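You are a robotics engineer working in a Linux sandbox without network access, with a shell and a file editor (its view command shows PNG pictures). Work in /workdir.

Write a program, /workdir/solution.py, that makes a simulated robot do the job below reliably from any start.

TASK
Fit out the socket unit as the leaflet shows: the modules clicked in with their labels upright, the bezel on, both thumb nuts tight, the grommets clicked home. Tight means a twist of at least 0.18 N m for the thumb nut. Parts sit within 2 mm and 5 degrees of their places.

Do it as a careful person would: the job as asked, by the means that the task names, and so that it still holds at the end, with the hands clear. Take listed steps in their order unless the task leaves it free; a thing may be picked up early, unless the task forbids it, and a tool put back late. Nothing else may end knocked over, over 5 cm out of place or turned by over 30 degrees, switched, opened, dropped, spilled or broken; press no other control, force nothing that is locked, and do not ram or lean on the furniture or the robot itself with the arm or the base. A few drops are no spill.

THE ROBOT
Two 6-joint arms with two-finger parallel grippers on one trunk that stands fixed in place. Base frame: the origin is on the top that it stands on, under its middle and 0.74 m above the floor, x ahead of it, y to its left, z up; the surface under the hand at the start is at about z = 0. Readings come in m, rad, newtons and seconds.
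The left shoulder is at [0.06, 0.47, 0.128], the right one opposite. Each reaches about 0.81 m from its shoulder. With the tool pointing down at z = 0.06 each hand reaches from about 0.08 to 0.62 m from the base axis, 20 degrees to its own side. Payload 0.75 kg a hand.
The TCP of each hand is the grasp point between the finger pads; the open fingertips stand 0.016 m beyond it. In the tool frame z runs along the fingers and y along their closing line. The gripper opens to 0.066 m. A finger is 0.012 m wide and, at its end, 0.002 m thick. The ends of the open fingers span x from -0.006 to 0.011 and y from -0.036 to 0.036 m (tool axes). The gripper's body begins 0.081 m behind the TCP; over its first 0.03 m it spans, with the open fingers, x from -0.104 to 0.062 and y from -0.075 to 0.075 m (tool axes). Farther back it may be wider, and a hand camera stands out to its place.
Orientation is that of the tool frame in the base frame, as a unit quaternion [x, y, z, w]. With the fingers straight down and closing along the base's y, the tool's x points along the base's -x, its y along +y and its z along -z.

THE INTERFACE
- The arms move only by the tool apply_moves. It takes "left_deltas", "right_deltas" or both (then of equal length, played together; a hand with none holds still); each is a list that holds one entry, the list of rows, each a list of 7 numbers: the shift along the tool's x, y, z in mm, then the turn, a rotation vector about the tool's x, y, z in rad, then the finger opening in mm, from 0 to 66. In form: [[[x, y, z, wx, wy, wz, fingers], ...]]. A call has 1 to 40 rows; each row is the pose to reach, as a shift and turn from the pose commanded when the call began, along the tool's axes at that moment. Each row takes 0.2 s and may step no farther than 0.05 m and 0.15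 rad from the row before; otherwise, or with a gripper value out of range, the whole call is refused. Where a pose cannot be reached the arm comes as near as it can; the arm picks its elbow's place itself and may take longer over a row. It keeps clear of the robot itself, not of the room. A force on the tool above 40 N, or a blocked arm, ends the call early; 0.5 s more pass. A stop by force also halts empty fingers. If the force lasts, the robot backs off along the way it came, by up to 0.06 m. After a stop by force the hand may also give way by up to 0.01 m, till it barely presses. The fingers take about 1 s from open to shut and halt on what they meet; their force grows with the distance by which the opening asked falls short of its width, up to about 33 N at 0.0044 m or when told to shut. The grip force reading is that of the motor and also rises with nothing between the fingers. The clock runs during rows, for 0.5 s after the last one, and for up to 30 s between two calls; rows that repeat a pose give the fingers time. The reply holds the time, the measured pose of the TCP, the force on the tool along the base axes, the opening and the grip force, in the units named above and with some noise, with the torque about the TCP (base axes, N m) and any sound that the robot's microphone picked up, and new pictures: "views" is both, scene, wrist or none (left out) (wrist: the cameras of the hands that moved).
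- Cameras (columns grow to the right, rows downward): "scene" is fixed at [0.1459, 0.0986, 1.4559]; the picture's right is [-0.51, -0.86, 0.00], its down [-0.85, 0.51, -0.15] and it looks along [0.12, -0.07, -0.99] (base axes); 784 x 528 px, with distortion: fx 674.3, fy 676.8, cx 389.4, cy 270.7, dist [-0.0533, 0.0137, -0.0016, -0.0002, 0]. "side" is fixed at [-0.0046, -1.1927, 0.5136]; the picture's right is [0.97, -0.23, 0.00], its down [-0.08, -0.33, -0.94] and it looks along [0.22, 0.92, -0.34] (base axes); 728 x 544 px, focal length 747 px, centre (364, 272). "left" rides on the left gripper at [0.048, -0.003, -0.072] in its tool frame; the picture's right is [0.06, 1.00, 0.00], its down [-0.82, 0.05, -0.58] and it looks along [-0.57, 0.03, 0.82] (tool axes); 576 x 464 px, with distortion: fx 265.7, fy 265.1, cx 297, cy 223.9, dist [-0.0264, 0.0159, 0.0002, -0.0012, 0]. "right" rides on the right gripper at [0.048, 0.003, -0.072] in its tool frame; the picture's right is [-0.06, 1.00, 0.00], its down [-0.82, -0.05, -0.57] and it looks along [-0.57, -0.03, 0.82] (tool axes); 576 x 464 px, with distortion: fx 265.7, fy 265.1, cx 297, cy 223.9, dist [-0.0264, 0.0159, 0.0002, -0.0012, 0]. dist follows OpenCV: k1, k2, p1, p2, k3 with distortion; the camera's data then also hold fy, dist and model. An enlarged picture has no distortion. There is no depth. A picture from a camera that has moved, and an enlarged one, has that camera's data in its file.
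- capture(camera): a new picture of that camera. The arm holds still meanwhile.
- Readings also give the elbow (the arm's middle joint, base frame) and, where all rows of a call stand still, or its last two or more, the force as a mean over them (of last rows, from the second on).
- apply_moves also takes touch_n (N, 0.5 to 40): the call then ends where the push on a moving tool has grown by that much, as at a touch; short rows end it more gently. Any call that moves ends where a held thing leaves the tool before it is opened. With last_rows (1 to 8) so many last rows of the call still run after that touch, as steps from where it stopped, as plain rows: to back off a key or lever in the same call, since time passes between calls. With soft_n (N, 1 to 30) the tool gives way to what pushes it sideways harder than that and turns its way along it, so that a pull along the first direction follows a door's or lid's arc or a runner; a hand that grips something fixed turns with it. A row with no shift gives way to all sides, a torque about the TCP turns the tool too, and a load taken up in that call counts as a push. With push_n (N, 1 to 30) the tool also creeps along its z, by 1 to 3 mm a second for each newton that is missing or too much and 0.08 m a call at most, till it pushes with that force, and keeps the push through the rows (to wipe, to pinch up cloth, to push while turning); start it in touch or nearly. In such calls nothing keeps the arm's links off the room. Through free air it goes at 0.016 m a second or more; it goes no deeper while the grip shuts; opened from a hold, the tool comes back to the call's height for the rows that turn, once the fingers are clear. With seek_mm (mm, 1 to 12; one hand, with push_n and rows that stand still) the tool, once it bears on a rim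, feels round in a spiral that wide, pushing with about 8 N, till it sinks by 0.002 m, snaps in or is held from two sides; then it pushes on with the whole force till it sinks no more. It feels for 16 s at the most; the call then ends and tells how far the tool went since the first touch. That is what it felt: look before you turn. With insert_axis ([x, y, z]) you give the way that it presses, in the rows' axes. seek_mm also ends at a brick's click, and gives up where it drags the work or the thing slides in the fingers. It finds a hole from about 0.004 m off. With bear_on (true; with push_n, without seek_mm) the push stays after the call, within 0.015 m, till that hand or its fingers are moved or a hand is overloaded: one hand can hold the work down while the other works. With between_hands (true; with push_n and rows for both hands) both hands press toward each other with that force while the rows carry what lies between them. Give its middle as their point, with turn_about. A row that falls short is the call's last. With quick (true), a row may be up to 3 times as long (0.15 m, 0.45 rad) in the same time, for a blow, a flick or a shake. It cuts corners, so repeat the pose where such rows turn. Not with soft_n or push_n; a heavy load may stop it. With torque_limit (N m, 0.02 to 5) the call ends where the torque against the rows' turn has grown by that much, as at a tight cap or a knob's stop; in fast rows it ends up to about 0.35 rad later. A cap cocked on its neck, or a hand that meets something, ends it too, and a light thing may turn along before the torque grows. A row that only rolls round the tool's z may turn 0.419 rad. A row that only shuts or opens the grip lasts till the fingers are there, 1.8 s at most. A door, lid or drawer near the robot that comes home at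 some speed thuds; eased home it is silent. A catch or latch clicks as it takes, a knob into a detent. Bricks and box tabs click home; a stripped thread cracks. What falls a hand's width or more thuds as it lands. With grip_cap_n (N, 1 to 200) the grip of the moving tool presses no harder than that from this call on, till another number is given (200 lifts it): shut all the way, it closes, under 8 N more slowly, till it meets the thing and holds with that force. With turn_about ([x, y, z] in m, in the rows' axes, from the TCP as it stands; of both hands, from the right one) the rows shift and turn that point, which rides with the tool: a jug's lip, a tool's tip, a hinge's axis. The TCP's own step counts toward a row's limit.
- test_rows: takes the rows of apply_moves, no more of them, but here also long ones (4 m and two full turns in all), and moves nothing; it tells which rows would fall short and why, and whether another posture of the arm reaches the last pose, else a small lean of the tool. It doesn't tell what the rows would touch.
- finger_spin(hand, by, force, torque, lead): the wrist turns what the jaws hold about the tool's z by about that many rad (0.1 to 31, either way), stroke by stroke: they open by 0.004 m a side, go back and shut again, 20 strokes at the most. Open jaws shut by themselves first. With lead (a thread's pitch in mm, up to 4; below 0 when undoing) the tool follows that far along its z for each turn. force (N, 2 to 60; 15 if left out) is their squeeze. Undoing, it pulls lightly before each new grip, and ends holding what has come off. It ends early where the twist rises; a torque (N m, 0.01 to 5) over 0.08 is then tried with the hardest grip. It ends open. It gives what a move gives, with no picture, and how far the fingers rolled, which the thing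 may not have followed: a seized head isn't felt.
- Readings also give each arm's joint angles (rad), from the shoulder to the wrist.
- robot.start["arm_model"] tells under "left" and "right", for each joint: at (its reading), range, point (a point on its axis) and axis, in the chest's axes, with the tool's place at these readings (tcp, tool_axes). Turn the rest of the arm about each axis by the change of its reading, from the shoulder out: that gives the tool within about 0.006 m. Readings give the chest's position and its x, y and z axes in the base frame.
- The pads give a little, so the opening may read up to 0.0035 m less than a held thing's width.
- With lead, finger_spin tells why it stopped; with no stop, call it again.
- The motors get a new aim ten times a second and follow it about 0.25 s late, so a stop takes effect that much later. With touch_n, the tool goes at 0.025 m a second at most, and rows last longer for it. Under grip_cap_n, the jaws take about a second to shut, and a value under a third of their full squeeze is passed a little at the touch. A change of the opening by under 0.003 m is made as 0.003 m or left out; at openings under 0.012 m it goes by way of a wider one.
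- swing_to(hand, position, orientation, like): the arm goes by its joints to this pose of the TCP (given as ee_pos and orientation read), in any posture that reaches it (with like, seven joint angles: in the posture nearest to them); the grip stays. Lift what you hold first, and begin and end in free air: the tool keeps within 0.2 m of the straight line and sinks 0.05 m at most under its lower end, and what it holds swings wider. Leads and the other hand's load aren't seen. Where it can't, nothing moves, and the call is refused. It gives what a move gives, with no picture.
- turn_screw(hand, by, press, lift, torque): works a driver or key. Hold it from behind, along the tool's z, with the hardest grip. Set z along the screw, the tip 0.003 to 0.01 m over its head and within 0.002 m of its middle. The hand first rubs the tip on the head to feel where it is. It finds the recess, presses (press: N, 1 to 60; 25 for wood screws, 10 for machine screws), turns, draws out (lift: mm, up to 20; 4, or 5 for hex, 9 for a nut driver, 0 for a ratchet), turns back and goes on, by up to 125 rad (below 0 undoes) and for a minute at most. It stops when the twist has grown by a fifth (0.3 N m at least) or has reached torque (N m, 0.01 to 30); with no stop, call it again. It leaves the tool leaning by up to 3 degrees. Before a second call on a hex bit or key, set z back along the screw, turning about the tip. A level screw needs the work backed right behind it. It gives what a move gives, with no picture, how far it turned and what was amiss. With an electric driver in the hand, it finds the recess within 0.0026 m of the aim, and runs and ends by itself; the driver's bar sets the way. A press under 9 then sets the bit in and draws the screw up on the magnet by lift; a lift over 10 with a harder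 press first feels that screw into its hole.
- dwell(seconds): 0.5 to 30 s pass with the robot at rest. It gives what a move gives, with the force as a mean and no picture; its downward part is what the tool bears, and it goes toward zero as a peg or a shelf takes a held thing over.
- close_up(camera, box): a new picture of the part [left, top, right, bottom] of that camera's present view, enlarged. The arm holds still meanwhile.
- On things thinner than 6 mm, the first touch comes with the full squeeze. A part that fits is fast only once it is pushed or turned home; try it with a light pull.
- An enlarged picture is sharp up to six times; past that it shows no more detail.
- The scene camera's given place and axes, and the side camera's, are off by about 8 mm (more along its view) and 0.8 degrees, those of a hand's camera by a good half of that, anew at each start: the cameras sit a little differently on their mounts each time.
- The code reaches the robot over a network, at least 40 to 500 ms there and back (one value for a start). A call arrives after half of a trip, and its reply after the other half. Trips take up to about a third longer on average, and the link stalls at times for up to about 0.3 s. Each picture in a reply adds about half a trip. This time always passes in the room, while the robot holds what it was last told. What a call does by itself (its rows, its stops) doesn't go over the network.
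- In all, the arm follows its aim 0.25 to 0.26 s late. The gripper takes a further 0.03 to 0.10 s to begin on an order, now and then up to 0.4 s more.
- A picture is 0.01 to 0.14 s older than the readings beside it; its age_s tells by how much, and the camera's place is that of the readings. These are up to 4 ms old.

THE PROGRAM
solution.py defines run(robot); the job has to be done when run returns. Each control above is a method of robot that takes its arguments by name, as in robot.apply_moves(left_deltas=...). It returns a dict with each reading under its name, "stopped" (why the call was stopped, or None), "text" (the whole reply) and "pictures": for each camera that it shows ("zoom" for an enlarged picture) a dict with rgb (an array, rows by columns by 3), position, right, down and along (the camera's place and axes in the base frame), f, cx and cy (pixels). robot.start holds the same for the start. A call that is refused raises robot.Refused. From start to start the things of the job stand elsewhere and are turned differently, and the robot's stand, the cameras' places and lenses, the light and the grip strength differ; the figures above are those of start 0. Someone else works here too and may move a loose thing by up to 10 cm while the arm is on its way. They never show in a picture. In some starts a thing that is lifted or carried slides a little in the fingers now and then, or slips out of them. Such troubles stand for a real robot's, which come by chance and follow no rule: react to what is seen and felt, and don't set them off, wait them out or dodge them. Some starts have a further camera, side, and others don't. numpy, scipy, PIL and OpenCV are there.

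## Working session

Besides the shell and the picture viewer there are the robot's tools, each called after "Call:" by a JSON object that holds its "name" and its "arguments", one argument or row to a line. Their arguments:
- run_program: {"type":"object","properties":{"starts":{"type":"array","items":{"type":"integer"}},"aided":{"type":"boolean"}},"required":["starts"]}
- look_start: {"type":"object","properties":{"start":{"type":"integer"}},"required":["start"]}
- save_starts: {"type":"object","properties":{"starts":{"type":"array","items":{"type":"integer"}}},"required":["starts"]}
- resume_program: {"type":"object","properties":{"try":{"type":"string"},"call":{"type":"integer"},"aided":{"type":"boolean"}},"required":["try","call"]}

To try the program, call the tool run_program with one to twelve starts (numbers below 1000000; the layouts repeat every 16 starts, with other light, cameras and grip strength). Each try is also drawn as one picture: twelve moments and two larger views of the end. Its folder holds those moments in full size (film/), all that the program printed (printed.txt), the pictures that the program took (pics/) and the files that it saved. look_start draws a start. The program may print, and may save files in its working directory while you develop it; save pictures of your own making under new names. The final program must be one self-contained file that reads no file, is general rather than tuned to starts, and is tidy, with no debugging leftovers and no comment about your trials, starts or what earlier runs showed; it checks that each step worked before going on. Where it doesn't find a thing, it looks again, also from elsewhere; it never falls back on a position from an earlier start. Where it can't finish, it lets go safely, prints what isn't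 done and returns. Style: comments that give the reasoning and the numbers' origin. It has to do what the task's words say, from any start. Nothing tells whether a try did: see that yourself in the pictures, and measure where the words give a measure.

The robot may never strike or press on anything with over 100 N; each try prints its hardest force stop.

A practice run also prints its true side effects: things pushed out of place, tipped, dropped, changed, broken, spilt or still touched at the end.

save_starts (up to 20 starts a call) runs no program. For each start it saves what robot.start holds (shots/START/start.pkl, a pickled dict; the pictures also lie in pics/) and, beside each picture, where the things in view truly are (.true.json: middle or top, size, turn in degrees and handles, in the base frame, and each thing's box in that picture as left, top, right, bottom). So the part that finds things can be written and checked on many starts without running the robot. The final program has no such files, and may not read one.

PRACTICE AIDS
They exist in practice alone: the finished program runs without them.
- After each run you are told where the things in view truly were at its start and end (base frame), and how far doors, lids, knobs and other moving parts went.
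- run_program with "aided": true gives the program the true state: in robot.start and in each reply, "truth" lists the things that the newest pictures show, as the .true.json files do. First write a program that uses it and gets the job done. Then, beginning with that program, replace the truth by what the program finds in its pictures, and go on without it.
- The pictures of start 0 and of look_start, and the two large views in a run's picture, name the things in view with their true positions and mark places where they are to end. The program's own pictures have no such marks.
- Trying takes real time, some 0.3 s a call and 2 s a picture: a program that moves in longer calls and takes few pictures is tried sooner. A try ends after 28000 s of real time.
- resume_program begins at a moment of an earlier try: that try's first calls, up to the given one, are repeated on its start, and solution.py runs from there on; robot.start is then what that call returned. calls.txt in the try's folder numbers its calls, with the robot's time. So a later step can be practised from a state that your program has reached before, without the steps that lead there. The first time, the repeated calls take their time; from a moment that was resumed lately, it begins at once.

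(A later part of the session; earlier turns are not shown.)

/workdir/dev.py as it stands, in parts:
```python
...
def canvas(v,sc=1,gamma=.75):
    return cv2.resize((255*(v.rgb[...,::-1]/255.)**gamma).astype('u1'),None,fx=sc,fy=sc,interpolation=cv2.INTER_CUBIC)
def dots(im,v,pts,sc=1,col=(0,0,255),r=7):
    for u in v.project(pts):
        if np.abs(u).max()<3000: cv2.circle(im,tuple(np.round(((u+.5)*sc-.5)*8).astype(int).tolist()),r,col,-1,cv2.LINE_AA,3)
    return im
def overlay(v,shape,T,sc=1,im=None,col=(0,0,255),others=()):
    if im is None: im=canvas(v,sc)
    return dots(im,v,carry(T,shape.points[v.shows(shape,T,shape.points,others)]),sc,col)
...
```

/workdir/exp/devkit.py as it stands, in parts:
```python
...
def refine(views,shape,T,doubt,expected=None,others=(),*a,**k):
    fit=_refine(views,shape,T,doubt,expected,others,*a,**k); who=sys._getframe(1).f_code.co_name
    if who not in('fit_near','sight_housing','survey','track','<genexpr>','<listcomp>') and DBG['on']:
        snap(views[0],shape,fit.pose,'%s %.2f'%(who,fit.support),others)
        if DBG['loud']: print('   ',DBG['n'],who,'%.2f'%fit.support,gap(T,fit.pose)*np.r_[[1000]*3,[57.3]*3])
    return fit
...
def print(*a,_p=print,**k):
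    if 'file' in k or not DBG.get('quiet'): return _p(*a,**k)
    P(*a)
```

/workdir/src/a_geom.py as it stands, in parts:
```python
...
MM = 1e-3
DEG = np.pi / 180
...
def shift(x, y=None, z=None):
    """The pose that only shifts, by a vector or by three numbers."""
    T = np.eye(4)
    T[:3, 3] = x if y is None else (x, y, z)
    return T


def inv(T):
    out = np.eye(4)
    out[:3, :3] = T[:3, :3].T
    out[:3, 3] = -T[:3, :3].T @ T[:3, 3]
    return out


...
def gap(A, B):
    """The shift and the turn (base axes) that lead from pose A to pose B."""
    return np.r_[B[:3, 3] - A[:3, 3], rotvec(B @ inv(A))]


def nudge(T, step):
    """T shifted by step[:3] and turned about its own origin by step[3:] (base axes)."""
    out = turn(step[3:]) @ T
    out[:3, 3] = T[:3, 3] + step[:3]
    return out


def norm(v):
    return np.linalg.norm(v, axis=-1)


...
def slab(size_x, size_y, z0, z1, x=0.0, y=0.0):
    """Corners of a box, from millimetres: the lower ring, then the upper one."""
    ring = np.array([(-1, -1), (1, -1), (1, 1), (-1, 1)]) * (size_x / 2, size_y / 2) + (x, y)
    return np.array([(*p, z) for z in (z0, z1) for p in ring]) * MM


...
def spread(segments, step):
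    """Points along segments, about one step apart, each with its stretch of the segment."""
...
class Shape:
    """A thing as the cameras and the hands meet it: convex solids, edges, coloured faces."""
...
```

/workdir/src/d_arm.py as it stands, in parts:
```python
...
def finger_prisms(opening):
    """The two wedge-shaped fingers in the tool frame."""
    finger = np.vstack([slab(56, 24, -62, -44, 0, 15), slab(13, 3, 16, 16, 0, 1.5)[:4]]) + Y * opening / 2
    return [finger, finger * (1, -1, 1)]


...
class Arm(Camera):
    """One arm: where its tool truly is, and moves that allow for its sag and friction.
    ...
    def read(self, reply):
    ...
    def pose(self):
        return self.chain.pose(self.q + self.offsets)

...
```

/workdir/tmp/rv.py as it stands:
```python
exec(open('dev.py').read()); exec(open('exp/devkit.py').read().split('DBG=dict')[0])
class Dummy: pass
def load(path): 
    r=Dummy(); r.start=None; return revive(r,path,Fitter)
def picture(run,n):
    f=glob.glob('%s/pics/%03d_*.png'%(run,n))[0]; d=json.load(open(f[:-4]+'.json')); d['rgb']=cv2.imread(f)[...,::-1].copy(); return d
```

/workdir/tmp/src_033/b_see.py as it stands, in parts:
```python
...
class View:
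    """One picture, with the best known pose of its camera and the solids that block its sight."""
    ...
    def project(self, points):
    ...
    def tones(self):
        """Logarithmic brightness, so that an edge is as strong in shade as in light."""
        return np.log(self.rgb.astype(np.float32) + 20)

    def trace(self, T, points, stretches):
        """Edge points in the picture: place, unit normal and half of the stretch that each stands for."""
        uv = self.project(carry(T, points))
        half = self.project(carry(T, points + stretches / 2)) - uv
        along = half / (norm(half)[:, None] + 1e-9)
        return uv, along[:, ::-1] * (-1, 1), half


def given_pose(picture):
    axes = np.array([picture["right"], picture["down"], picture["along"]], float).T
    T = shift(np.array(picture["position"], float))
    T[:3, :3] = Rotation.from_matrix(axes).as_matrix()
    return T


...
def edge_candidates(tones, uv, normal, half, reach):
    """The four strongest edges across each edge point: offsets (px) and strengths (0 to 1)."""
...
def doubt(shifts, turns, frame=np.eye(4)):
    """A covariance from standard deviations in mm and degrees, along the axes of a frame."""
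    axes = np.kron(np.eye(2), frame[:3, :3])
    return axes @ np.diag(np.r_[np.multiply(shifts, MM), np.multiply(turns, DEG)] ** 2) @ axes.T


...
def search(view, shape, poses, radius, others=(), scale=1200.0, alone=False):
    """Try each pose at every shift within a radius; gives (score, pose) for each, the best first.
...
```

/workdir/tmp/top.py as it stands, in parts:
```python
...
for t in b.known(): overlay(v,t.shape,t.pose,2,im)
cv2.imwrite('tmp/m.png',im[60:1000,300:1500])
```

Call:
{"name": "run_program", "arguments": {
  "starts": [53,46,47,61],
  "aided": true
}}

```text
start 53: the program ran to its end; ended at 251 s after 104 calls; force stops 0; side effects: none; picture: runs/034_start53/film.png
truly, at the start (base frame, m): socket unit housing middle [0.171, -0.148, 0.033], turned 85.0 degrees; bezel middle [0.456, -0.051, 0.019], turned -89.0 degrees; mains socket module middle [0.462, 0.365, 0.02], turned 78.0 degrees; mains socket module middle [0.227, 0.238, 0.02], turned -173.0 degrees; switch module middle [0.207, 0.084, 0.02], turned -44.0 degrees; charging module middle [0.301, -0.266, 0.011], turned 26.0 degrees; laptop module middle [0.174, -0.351, 0.011], turned -137.0 degrees; video module middle [0.451, 0.183, 0.011], turned 171.0 degrees; network module middle [0.55, -0.228, 0.011], turned -53.0 degrees; network module middle [0.318, -0.156, 0.011], turned -144.0 degrees; audio module middle [0.309, -0.021, 0.011], turned 100.0 degrees; thumb nut middle [0.353, -0.42, 0.007], turned -24.0 degrees; cable grommet middle [0.316, 0.04, 0.014], turned 52.0 degrees; thumb nut middle [0.51, -0.307, 0.007], turned -19.0 degrees; cable grommet middle [0.294, 0.125, 0.014], turned -3.0 degrees; bezel rest middle [0.456, -0.051, 0.007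], turned -89.0 degrees
truly, at the end (base frame, m): socket unit housing middle [0.171, -0.148, 0.033], turned 85.0 degrees; bezel middle [0.456, -0.051, 0.019], turned -89.0 degrees; mains socket module middle [0.462, 0.365, 0.02], turned 78.0 degrees; mains socket module middle [0.227, 0.238, 0.02], turned -173.0 degrees; switch module middle [0.207, 0.084, 0.02], turned -44.0 degrees; charging module middle [0.301, -0.266, 0.011], turned 26.0 degrees; laptop module middle [0.174, -0.351, 0.011], turned -137.0 degrees; video module middle [0.451, 0.183, 0.011], turned 171.0 degrees; network module middle [0.55, -0.228, 0.011], turned -53.0 degrees; network module middle [0.318, -0.156, 0.011], turned -144.0 degrees; audio module middle [0.309, -0.021, 0.011], turned 100.0 degrees; thumb nut middle [0.353, -0.42, 0.007], turned -24.0 degrees; cable grommet middle [0.316, 0.04, 0.014], turned 52.0 degrees; thumb nut middle [0.51, -0.307, 0.007], turned -19.0 degrees; cable grommet middle [0.294, 0.125, 0.014], turned -3.0 degrees
[[1.9, 1.7, 2.0, 2.2, 2.2, 2.1, 1.6, 1.0], [2.5, 1.7, 1.4, 2.3, 2.0, 1.7, 2.3]] [] 4
[-19.81  11.9  -13.1   52.82  25.47  20.69] [ 4.89 -1.51 -0.48  3.85 -3.82  0.46]
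[  47.66   15.24   -2.82 -125.75    9.66  -38.56] [-3.38 -6.05 -0.74 -2.85 -3.81  0.16]
7 7 8 6 6 6 7 7 6 7 6 6 6 7 6

start 46: the program ran to its end; ended at 273 s after 100 calls; force stops 0; side effects: none; picture: runs/034_start46/film.png
truly, at the start (base frame, m): socket unit housing middle [0.129, 0.07, 0.033], turned -90.0 degrees; bezel middle [0.336, -0.047, 0.019], turned -92.0 degrees; mains socket module middle [0.52, 0.244, 0.02], turned -46.0 degrees; mains socket module middle [0.255, 0.374, 0.02], turned 8.0 degrees; switch module middle [0.364, 0.201, 0.02], turned -3.0 degrees; charging module middle [0.131, -0.199, 0.011], turned -126.0 degrees; laptop module middle [0.452, -0.187, 0.011], turned -170.0 degrees; video module middle [0.435, 0.225, 0.011], turned -162.0 degrees; network module middle [0.35, -0.241, 0.011], turned 132.0 degrees; network module middle [0.235, -0.228, 0.011], turned 13.0 degrees; audio module middle [0.307, -0.328, 0.011], turned -43.0 degrees; thumb nut middle [0.138, -0.335, 0.007], turned -106.0 degrees; cable grommet middle [0.253, 0.153, 0.014], turned -54.0 degrees; thumb nut middle [0.092, -0.105, 0.007], turned -128.0 degrees; cable grommet middle [0.251, 0.226, 0.014], turned -101.0 degrees; bezel rest middle [0.336, -0.047, 0.007], turned -92.0 degrees
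truly, at the end (base frame, m): socket unit housing middle [0.129, 0.07, 0.033], turned -90.0 degrees; bezel middle [0.336, -0.047, 0.019], turned -92.0 degrees; mains socket module middle [0.52, 0.244, 0.02], turned -46.0 degrees; mains socket module middle [0.255, 0.374, 0.02], turned 8.0 degrees; switch module middle [0.364, 0.201, 0.02], turned -3.0 degrees; charging module middle [0.131, -0.199, 0.011], turned -126.0 degrees; laptop module middle [0.452, -0.187, 0.011], turned -170.0 degrees; video module middle [0.435, 0.225, 0.011], turned -162.0 degrees; network module middle [0.35, -0.241, 0.011], turned 132.0 degrees; network module middle [0.235, -0.228, 0.011], turned 13.0 degrees; audio module middle [0.307, -0.328, 0.011], turned -43.0 degrees; thumb nut middle [0.138, -0.335, 0.007], turned -106.0 degrees; cable grommet middle [0.253, 0.153, 0.014], turned -54.0 degrees; thumb nut middle [0.092, -0.105, 0.007], turned -128.0 degrees; cable grommet middle [0.251, 0.226, 0.014], turned -101.0 degrees
[[1.5, 0.9, 1.0, 2.0, 1.4, 2.1, 0.9, 1.0], [1.1, 1.4, 2.2, 1.4, 1.1, 1.4, 0.4]] [] 4
[-9.63  2.01  0.11 14.25 34.79  7.83] [ 2.67 -1.63  9.24  2.13 -5.53  0.32]
[ 27.74  11.67  -4.31 -76.23  26.66 -51.48] [ 1.74 -5.82  1.46  0.34 -2.81  0.03]
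8 9 10 9 8 10 10 9 9 9 9 9 8 8 9

start 47: the program ran to its end; ended at 311 s after 106 calls; force stops 0; side effects: none; picture: runs/034_start47/film.png
truly, at the start (base frame, m): socket unit housing middle [0.175, 0.0, 0.033], turned -90.0 degrees; bezel middle [0.343, 0.025, 0.019], turned -98.0 degrees; mains socket module middle [0.038, 0.175, 0.02], turned 151.0 degrees; mains socket module middle [0.219, 0.311, 0.02], turned 94.0 degrees; switch module middle [0.382, 0.273, 0.02], turned 157.0 degrees; charging module middle [0.314, -0.268, 0.011], turned 22.0 degrees; laptop module middle [0.38, -0.191, 0.011], turned 157.0 degrees; video module middle [0.286, 0.297, 0.011], turned -161.0 degrees; network module middle [0.076, -0.337, 0.011], turned -69.0 degrees; network module middle [0.231, -0.352, 0.011], turned 138.0 degrees; audio module middle [0.144, -0.243, 0.011], turned -100.0 degrees; thumb nut middle [0.078, -0.104, 0.007], turned -76.0 degrees; cable grommet middle [0.213, 0.223, 0.014], turned -112.0 degrees; thumb nut middle [0.41, -0.273, 0.007], turned -17.0 degrees; cable grommet middle [0.424, 0.373, 0.014], turned 114.0 degrees; bezel rest middle [0.343, 0.025, 0.007], turned -98.0 degrees
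truly, at the end (base frame, m): socket unit housing middle [0.175, 0.0, 0.033], turned -90.0 degrees; bezel middle [0.343, 0.025, 0.019], turned -98.0 degrees; mains socket module middle [0.038, 0.175, 0.02], turned 151.0 degrees; mains socket module middle [0.219, 0.311, 0.02], turned 94.0 degrees; switch module middle [0.382, 0.273, 0.02], turned 157.0 degrees; charging module middle [0.314, -0.268, 0.011], turned 22.0 degrees; laptop module middle [0.38, -0.191, 0.011], turned 157.0 degrees; video module middle [0.286, 0.297, 0.011], turned -161.0 degrees; network module middle [0.076, -0.337, 0.011], turned -69.0 degrees; network module middle [0.231, -0.352, 0.011], turned 138.0 degrees; audio module middle [0.144, -0.243, 0.011], turned -100.0 degrees; thumb nut middle [0.078, -0.104, 0.007], turned -76.0 degrees; cable grommet middle [0.213, 0.223, 0.014], turned -112.0 degrees; thumb nut middle [0.41, -0.273, 0.007], turned -17.0 degrees; cable grommet middle [0.424, 0.373, 0.014], turned 114.0 degrees
[[1.5, 1.3, 1.0, 1.1, 2.4, 0.7, 0.9, 0.7, 1.7], [1.0, 1.4, 1.6, 1.3, 1.1, 2.2, 1.0, 1.8, 2.5]] [] 4
[-19.63   0.64   1.27  23.59 -15.74 -93.92] [ 5.72  3.   -8.67 -2.77  2.44 -1.48]
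[  7.35  -5.06   5.03 -26.55   9.2    7.86] [-8.22  5.21  5.07  8.16 -1.63 -0.57]
4 2 2 4 7 7 3 7 7 6 6 5 8 2 4

start 61: the program ran to its end; ended at 272 s after 102 calls; force stops 0; side effects: none; picture: runs/034_start61/film.png
truly, at the start (base frame, m): socket unit housing middle [0.207, -0.019, 0.033], turned -60.0 degrees; bezel middle [0.434, -0.063, 0.019], turned -87.0 degrees; mains socket module middle [0.398, 0.272, 0.02], turned -3.0 degrees; mains socket module middle [0.142, 0.308, 0.02], turned 79.0 degrees; switch module middle [0.135, 0.185, 0.02], turned -40.0 degrees; charging module middle [0.411, -0.364, 0.011], turned 91.0 degrees; laptop module middle [0.34, -0.317, 0.011], turned -16.0 degrees; video module middle [0.3, 0.182, 0.011], turned 112.0 degrees; network module middle [0.313, -0.239, 0.011], turned 49.0 degrees; network module middle [0.112, -0.204, 0.011], turned -141.0 degrees; audio module middle [0.194, -0.327, 0.011], turned 155.0 degrees; thumb nut middle [0.453, -0.423, 0.007], turned 97.0 degrees; cable grommet middle [0.51, 0.115, 0.014], turned 3.0 degrees; thumb nut middle [0.458, -0.236, 0.007], turned 123.0 degrees; cable grommet middle [0.346, 0.398, 0.014], turned 112.0 degrees; bezel rest middle [0.434, -0.063, 0.007], turned -87.0 degrees
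truly, at the end (base frame, m): socket unit housing middle [0.207, -0.019, 0.033], turned -60.0 degrees; bezel middle [0.434, -0.063, 0.019], turned -87.0 degrees; mains socket module middle [0.398, 0.272, 0.02], turned -3.0 degrees; mains socket module middle [0.142, 0.308, 0.02], turned 79.0 degrees; switch module middle [0.135, 0.185, 0.02], turned -40.0 degrees; charging module middle [0.411, -0.364, 0.011], turned 91.0 degrees; laptop module middle [0.34, -0.317, 0.011], turned -16.0 degrees; video module middle [0.3, 0.182, 0.011], turned 112.0 degrees; network module middle [0.313, -0.239, 0.011], turned 49.0 degrees; network module middle [0.112, -0.204, 0.011], turned -141.0 degrees; audio module middle [0.194, -0.327, 0.011], turned 155.0 degrees; thumb nut middle [0.453, -0.423, 0.007], turned 97.0 degrees; cable grommet middle [0.51, 0.115, 0.014], turned 3.0 degrees; thumb nut middle [0.458, -0.236, 0.007], turned 123.0 degrees; cable grommet middle [0.346, 0.398, 0.014], turned 112.0 degrees
[[0.9, 2.0, 1.9, 0.8, 2.1, 1.3, 1.4, 1.3, 1.4], [1.7, 1.4, 1.4, 1.1, 1.8, 2.0, 2.3, 2.2, 1.6]] [] 4
[ 21.17  -5.93  12.32 -27.71 -21.28 -39.36] [ 2.38 -2.27 -3.    1.85  3.86 -0.22]
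[-33.09  -7.25   3.63  86.41 -20.14 -55.43] [  7.64   0.14 -16.17   4.84   0.48  -0.66]
8 7 8 8 8 8 8 8 8 8 8 8 9 8 8
```

```bash
cd /workdir; grep -h "== survey" runs/029_start*/out.txt runs/033_start*/out.txt | cut -c1-220; python - <<'E'
import pickle,glob,json,numpy as np
exec(open('tmp/rv.py').read())
for run in ['034_start53','034_start61','034_start47']:
    log=pickle.load(open('runs/%s/log.pkl'%run,'rb')); b=load('runs/%s/state_s.pkl'%run)
    print(run)
    for n,(name,k,r,dt) in enumerate(log):
        if name in('capture','close_up') and k['camera']!='scene':
            arm=b.arms[k['camera']=='right']; 
            arm.read(log[n-2][2]); q0=arm.q
            arm.read(log[n-1][2]); T=arm.chain.pose(arm.q)
            pics=glob.glob('runs/%s/pics/%03d_*.json'%(run,n+1))
            d=json.load(open(pics[0])); G=given_pose(d)
            print(k['camera'],gap(T@arm.given_mount,G)*1000,(arm.q-q0)*1000, arm.reply[k['camera']+'_joint angles'], np.round(arm.q,3))
E
```

```text
== survey call 83 t=213 wall=125 cpu=33 [[1.2, 1.8, 1.1, 2.4, 0.7, 2.3, 0.7, 0.8], [1.7, 1.2, 0.8, 1.7, 0.7, 1.1, 1.6, 1.0, 0.9]] [] 4
== survey call 84 t=227 wall=126 cpu=32 [[0.4, 1.1, 1.9, 1.1, 1.7, 1.9, 1.0, 1.4], [0.8, 1.2, 1.3, 1.2, 1.1, 1.0, 2.4]] [] 4
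== survey call 84 t=226 wall=123 cpu=32 [[1.5, 2.0, 1.9, 0.8, 1.1, 0.8, 0.7, 1.0, 1.6], [1.6, 1.2, 2.9, 2.1, 1.8]] [] 4
== survey call 84 t=213 wall=117 cpu=32 [[1.9, 1.1, 1.7, 0.7, 2.5, 1.6, 1.4, 1.6], [0.8, 1.4, 1.0, 1.5, 1.7, 1.4, 1.3, 1.0, 0.9]] [] 4
== survey call 83 t=203 wall=121 cpu=33 [[1.4, 0.8, 1.0, 2.0, 1.5, 1.6, 0.8, 1.6, 1.0], [1.0, 1.6, 1.8, 1.7, 1.0, 2.5, 2.0, 0.6, 1.9]] [] 4
== survey call 92 t=235 wall=172 cpu=33 [[1.1, 1.3, 1.0, 0.7, 1.0, 2.2, 2.1, 1.3, 1.9], [0.9, 1.0, 1.3, 0.8, 1.8, 0.6, 0.9]] [] 4
== survey call 87 t=252 wall=181 cpu=31 [[0.6, 1.2, 1.3, 0.8, 2.0, 2.1, 1.5, 0.5, 0.6], [1.0, 0.8, 0.7, 1.7, 2.0, 0.5, 1.5, 1.9, 0.9]] [] 4
== survey call 81 t=194 wall=166 cpu=31 [[1.1, 0.9, 0.9, 1.7, 2.1, 0.3, 1.0, 0.6, 1.4], [1.4, 0.9, 1.0, 0.9, 1.1, 0.9]] [] 4
== survey call 81 t=223 wall=164 cpu=30 [[2.2, 1.1, 1.7, 0.6, 1.6, 1.9, 1.4, 2.2], [1.6, 1.4, 1.6, 1.4, 1.1, 0.9, 0.9, 1.0]] [] 4
== survey call 83 t=221 wall=162 cpu=30 [[2.1, 0.6, 1.1, 1.2, 1.2, 0.8], [1.2, 1.0, 1.7, 0.8, 1.9, 0.8, 1.5, 0.8, 1.6]] [] 4
== survey call 88 t=236 wall=187 cpu=34 [[2.2, 2.0, 1.4, 1.0, 1.0, 1.7, 1.7, 1.8, 1.4], [0.8, 1.1, 0.8, 0.6, 1.8, 1.0, 1.6, 1.0, 1.5]] [] 4
== survey call 112 t=325 wall=227 cpu=41 [[1.2, 0.7, 1.0, 0.7, 2.2, 1.4, 0.7, 1.3], [0.8, 0.8, 0.3, 0.8, 0.5, 2.1, 0.7, 0.9, 2.4]] [] 4
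== survey call 89 t=225 wall=183 cpu=35 [[0.9, 1.1, 1.1, 0.8, 1.3, 2.0, 1.0, 1.0, 1.5], [1.9, 1.4, 1.7, 0.9, 2.0, 2.0, 2.1, 1.7]] [] 4
034_start53Traceback (most recent call last):
  File "<stdin>", line 12, in <module>
IndexError: list index out of range
```

```bash
cd /workdir; ls runs/034_start61/pics | head -30 | tr '\n' ' '; head -20 runs/034_start61/calls.txt; cat > tmp/fing.py <<'E'
exec(open('tmp/rv.py').read())
ims=[]
for run in sys.argv[1:]:
    b=load('runs/%s/state_s.pkl'%run)
    for arm in b.arms:
        arm.read(b.robot.first); 
        v=View(arm.first,arm.mount)
        sc=2; im=canvas(v,sc)
        for T,col in ((arm.mount,(0,0,255)),(arm.given_mount,(255,128,0))):
            v.pose=T
            for p in finger_prisms(arm.opening):
                e=[(p[8+i],p[8+(i+1)%4]) for i in range(4)]+[(p[8+i],p[4+i]) for i in range(4)]
                dots(im,v,spread(e,1.5*MM)[0],sc,col)
        im=im[400:,100:-100]; cv2.putText(im,run+arm.name,(5,20),0,.6,(255,255,255)); ims.append(im)
cv2.imwrite('tmp/m.png',np.vstack([np.hstack(ims[i:i+2]) for i in range(0,len(ims),2)]))
E
python tmp/fing.py 034_start61 034_start47 034_start46
```

```text
000_left.json 000_left.png 000_right.json 000_right.png 000_scene.json 000_scene.png 000_side.json 000_side.png 003_scene.json 003_scene.png 004_zoom.json 004_zoom.png 011_left.json 011_left.png 018_left.json 018_left.png 024_zoom.json 024_zoom.png 029_zoom.json 029_zoom.png 033_zoom.json 033_zoom.png 037_zoom.json 037_zoom.png 044_zoom.json 044_zoom.png 051_zoom.json 051_zoom.png 056_zoom.json 056_zoom.png 1 2.1 s swing_to
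2 3.8 s swing_to
3 4.0 s capture
4 8.5 s close_up
5 17.9 s apply_moves
6 22.4 s apply_moves
7 26.7 s apply_moves
8 27.9 s dwell
9 28.1 s capture
10 33.1 s apply_moves
11 37.2 s apply_moves
12 41.2 s apply_moves
13 42.4 s dwell
14 42.6 s capture
15 48.0 s apply_moves
16 52.5 s apply_moves
17 53.8 s dwell
18 54.0 s close_up
19 58.8 s apply_moves
20 63.1 s apply_moves
```

View /workdir/tmp/m.png

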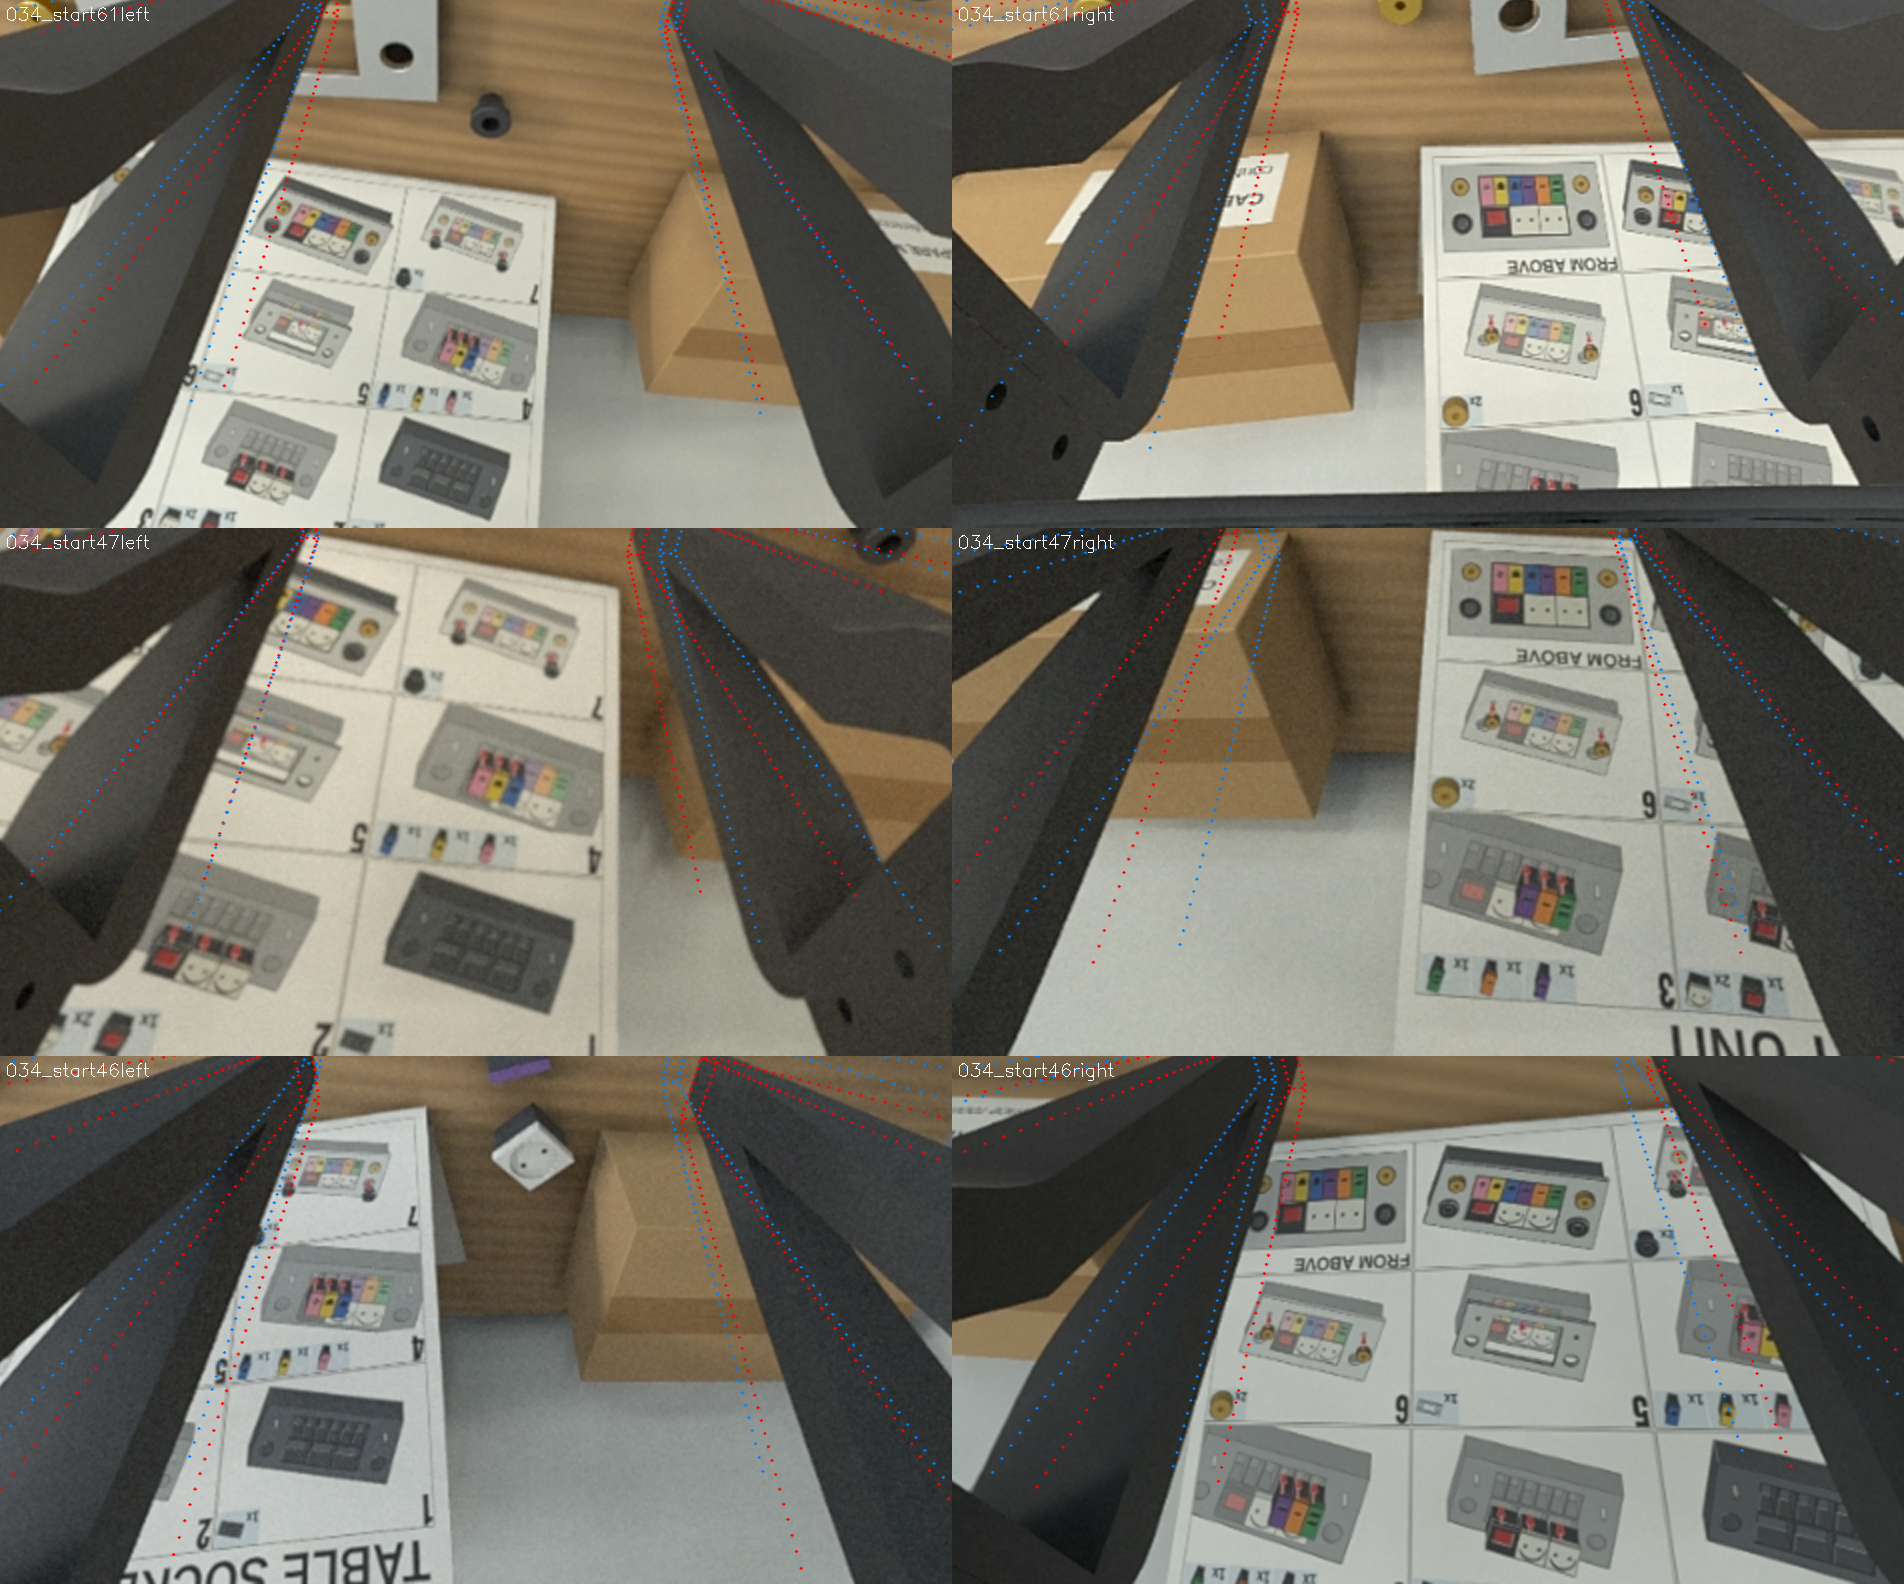

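```bash
cd /workdir; sed -i 's/sc=2; im=canvas(v,sc)/sc=3; im=canvas(v,sc,.55)/; s/im=im\[400:,100:-100\]/im=im[330:1000,:]/; s/for T,col in ((arm.mount,(0,0,255)),(arm.given_mount,(255,128,0)))/for T,col in ((arm.mount,(0,0,255)),)/' tmp/fing.py; sed -i 's/np.vstack(\[np.hstack(ims\[i:i+2\]) for i in range(0,len(ims),2)\])/np.vstack(ims)/' tmp/fing.py; python tmp/fing.py 034_start46
```

```text
(no output)
```

View /workdir/tmp/m.png

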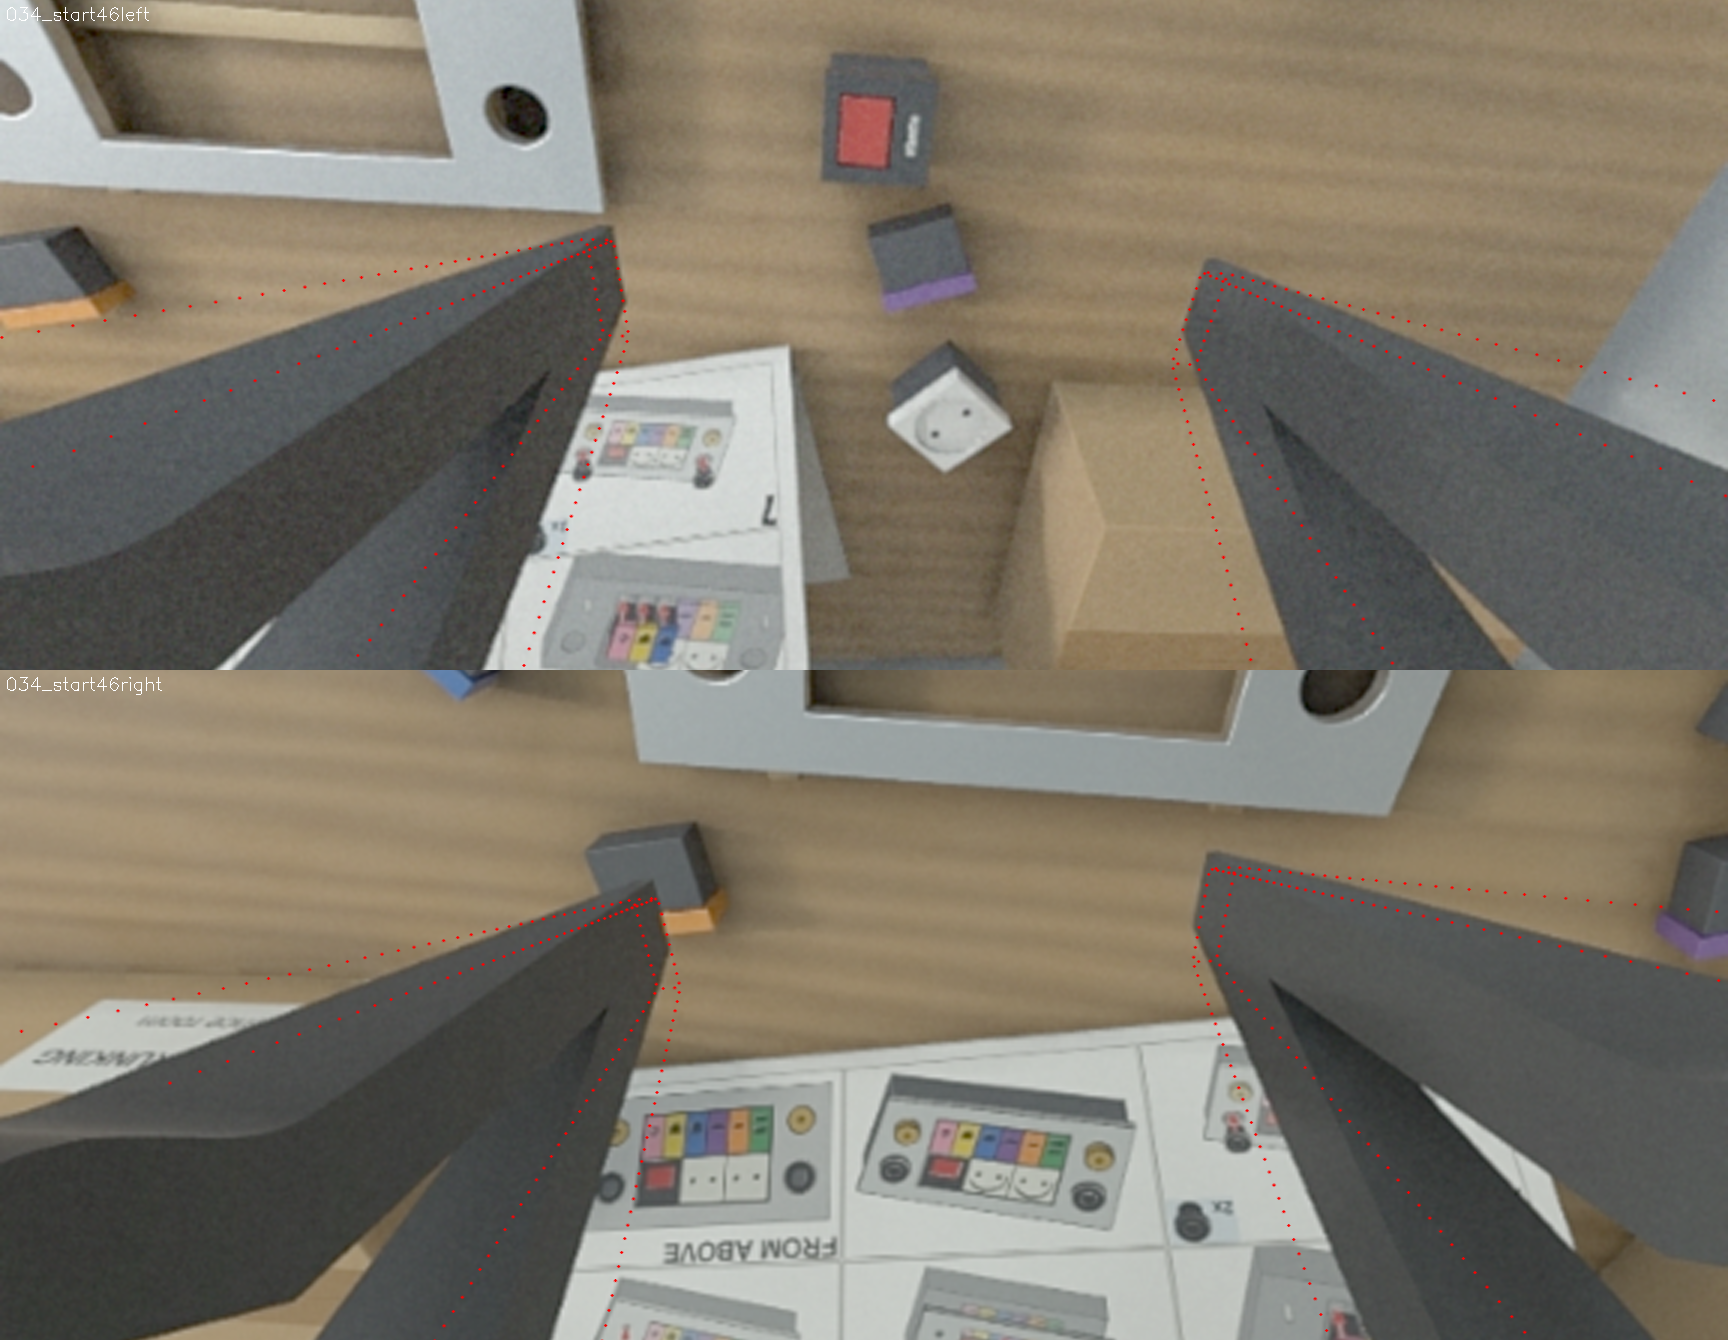

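```bash
cd /workdir; cat > tmp/fing2.py <<'E'
exec(open('tmp/rv.py').read())
from scipy.optimize import least_squares as lsq
hands=[]
seen=set()
for f in sorted(glob.glob('shots/*/start.pkl'))+sorted(glob.glob('runs/03[34]_*/state_s.pkl'))[::-1]+sorted(glob.glob('runs/029_*/state_s.pkl')):
    d=pickle.load(open(f,'rb')); key=f.split('/')[1].split('start')[-1]
    if key in seen: continue
    seen.add(key); r=Dummy(); r.start=d.get('start',d)
    for k,n in enumerate(('left','right')):
        a=Arm(r,n); a.cal=d['arms'][k]['mount'] if '034' in f else None; a.key=key+n; hands.append(a)
print(len(hands))
def lines(p,opening):
    xa,xb,z,sn,sx,sy,th=p; L=30
    out=[]
    for s in (-1,1):
        y=opening/2/MM
        A=np.array([xa,y,z]); B=np.array([xb,y,z]); C=A+(0,th,0)
        out+=[(A*(1,s,1)*MM,B*(1,s,1)*MM),(B*(1,s,1)*MM,(B+(sn*L,0,-L))*(1,s,1)*MM),(C*(1,s,1)*MM,(C+(sx*L,sy*L,-L))*(1,s,1)*MM)]
    return out
def shape_of(p,opening):
    s=Shape([slab(60,60,0,1)],lines(p,opening),step=2*MM); s.solids=[]; return s
p=np.array([5,-5,16,-.17,.17,.25,2.])
# rough start from hand-picked pixels of 46 left
a=next(h for h in hands if h.key=='46left'); v=View(a.first,a.cal)
pix=[[(612,228),(625,302)],[(625,302),(485,668)],[(605,225),(0,415)],[(1208,260),(1182,330)],[(1182,330),(1295,668)],[(1215,258),(1726,466)]]
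pix=[(np.array(l)+(0,330)+.5)/3-.5 for l in pix]
def dist(v,seg,uv):
    P=v.project(seg[0]+(seg[1]-seg[0])*np.linspace(-.3,1.5,19)[:,None]); 
    k=np.clip(norm(uv[:,None]-(P[1:]+P[:-1])/2).argmin(axis=1),0,17); t=P[k+1]-P[k]; t/=norm(t)[:,None]
    return (uv-P[k])[:,0]*t[:,1]-(uv-P[k])[:,1]*t[:,0]
p0=p.copy()
r=lsq(lambda p:np.concatenate([dist(v,s,uv) for s,uv in zip(lines(p,a.opening),pix)]+[(p-p0)/(3,3,1,.3,.3,.1,.3)]),p); p=r.x; print(p,r.fun)
def lever(v):
    L=np.eye(6); L[:3,3:]=np.cross(np.eye(3),-v.pose[:3,3]).T; return L
for it in range(3):
    obs=[]
    for h in hands:
        v=View(h.first,h.given_mount,gains=h.gains); sh=shape_of(p,h.opening); L=lever(v)
        D=L@doubt([4,4,7],[.5]*3,v.pose)@L.T
        st=[T for _,T in search(v,sh,[shift(d*MM*v.pose[:3,2]) for d in range(-16,17,2)],.015,scale=3000)[:3]]
        fit=max((refine([v],sh,T,D,np.eye(4),widths=np.geomspace(1.5,.2,5)*MM) for T in st),key=lambda f:f.support)
        h.fit=fit; h.v=v; pts=[]
        for seg in lines(p,h.opening):
            P,S=spread([seg],2*MM); uv,nr,half=v.trace(fit.pose,P,S); off,sg=edge_candidates(v.tones(),uv,nr,half,3)
            w=sg*np.exp(-.5*(off/1.5)**2); k=w.argmax(1); ok=w.max(1)>.25
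            pts.append((uv+nr*off[np.arange(len(k)),k][:,None])[ok])
        h.pts=pts
    print('support',np.sort([h.fit.support for h in hands])[[0,1,2,3,len(hands)//2]])
    good=[h for h in hands if h.fit.support>.5]
    def res(x):
        q=x[:7]; out=[(q-p0)/(5,5,.3,.3,.3,.3,.5)]
        for h,e in zip(good,x[7:].reshape(-1,6)):
            v=copy.copy(h.v); v.pose=nudge(h.given_mount,e*np.r_[[MM]*3,[DEG]*3])
            out+=[dist(v,s,uv)/.6 for s,uv in zip(lines(q,h.opening),h.pts) if len(uv)]+[e/(4,4,6,.4,.4,.4)]
        return np.concatenate(out)
    x=np.concatenate([p]+[gap(h.given_mount,inv(h.fit.pose)@h.given_mount)/np.r_[[MM]*3,[DEG]*3] for h in good])
    import scipy.sparse as sp
    rows=[7]+[sum(map(len,h.pts))+6 for h in good]; S=sp.lil_matrix((sum(rows),len(x))); S[:,:7]=1; c=np.cumsum(rows)
    for i in range(len(good)): S[c[i]:c[i+1],7+6*i:13+6*i]=1
    r=lsq(res,x,jac_sparsity=S,loss='soft_l1',x_scale='jac',max_nfev=25); p=r.x[:7]; E=r.x[7:].reshape(-1,6)
    print(np.round(p,3).tolist(),np.sqrt(np.mean(r.fun**2)),'mean',E.mean(0),'std',E.std(0))
for h,e in zip(good,E):
    if h.cal is not None: print(h.key,e,gap(h.given_mount,h.cal)/np.r_[[MM]*3,[DEG]*3])
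ims=[]
for h in sorted(hands,key=lambda h:h.fit.support)[:6]:
    im=overlay(h.v,shape_of(p,h.opening),h.fit.pose,1)[100:380]; cv2.putText(im,h.key+' %.2f'%h.fit.support,(5,20),0,.6,(255,255,255)); ims.append(im)
cv2.imwrite('tmp/m.png',np.vstack([np.hstack(ims[i:i+3]) for i in range(0,len(ims),3)]))
E
timeout 550 python tmp/fing2.py
```

```text
64
[ 7.85 -1.98 16.   -0.17  0.25  0.32  2.02] [ 0.3   0.71  0.31 -0.89  0.28 -0.44  0.92 -0.08  0.55 -0.8   0.47 -0.54  0.95  1.01 -0.    0.    0.28  0.73  0.06]
support [0.67 0.68 0.71 0.72 0.8 ]
[8.378, -1.756, 16.006, -0.168, 0.242, 0.303, 0.991] 0.43252692158617617 mean [-0.08 -0.23 -0.15  0.05 -0.01  0.07] std [3.19 2.46 5.12 0.46 0.39 0.32]
support [0.68 0.7  0.72 0.72 0.81]
[8.345, -1.77, 16.007, -0.168, 0.243, 0.302, 0.992] 0.44561085049311455 mean [-0.1  -0.23 -0.15  0.05 -0.01  0.08] std [3.19 2.46 5.13 0.45 0.38 0.31]
support [0.68 0.7  0.72 0.72 0.81]
[8.338, -1.776, 16.007, -0.168, 0.243, 0.301, 0.992] 0.44461049863788304 mean [-0.1  -0.23 -0.15  0.05 -0.01  0.08] std [3.19 2.46 5.13 0.45 0.38 0.31]
61left [ 2.17 -0.34 -2.18  0.65  0.38  0.39] [ 2.38 -2.27 -3.    0.11  0.22 -0.01]
61right [  6.49  -0.43 -15.94  -0.1    0.21   0.14] [  7.64   0.14 -16.17   0.28   0.03  -0.04]
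53left [ 4.68 -1.24 -3.5   0.62  0.17  0.2 ] [ 4.89 -1.51 -0.48  0.22 -0.22  0.03]
53right [-3.51 -4.34 -0.92  0.5  -0.64  0.24] [-3.38 -6.05 -0.74 -0.16 -0.22  0.01]
47left [ 5.17  2.93 -8.69 -0.13  0.35 -0.3 ] [ 5.72  3.   -8.67 -0.16  0.14 -0.08]
47right [-7.28  3.18  4.89 -0.7  -0.79  0.19] [-8.22  5.21  5.07  0.47 -0.09 -0.03]
46left [ 2.22 -0.74  8.44  0.58  0.11  0.31] [ 2.67 -1.63  9.24  0.12 -0.32  0.02]
46right [ 1.44 -4.84  0.46  0.45 -0.12 -0.21] [ 1.74 -5.82  1.46  0.02 -0.16  0.  ]
```

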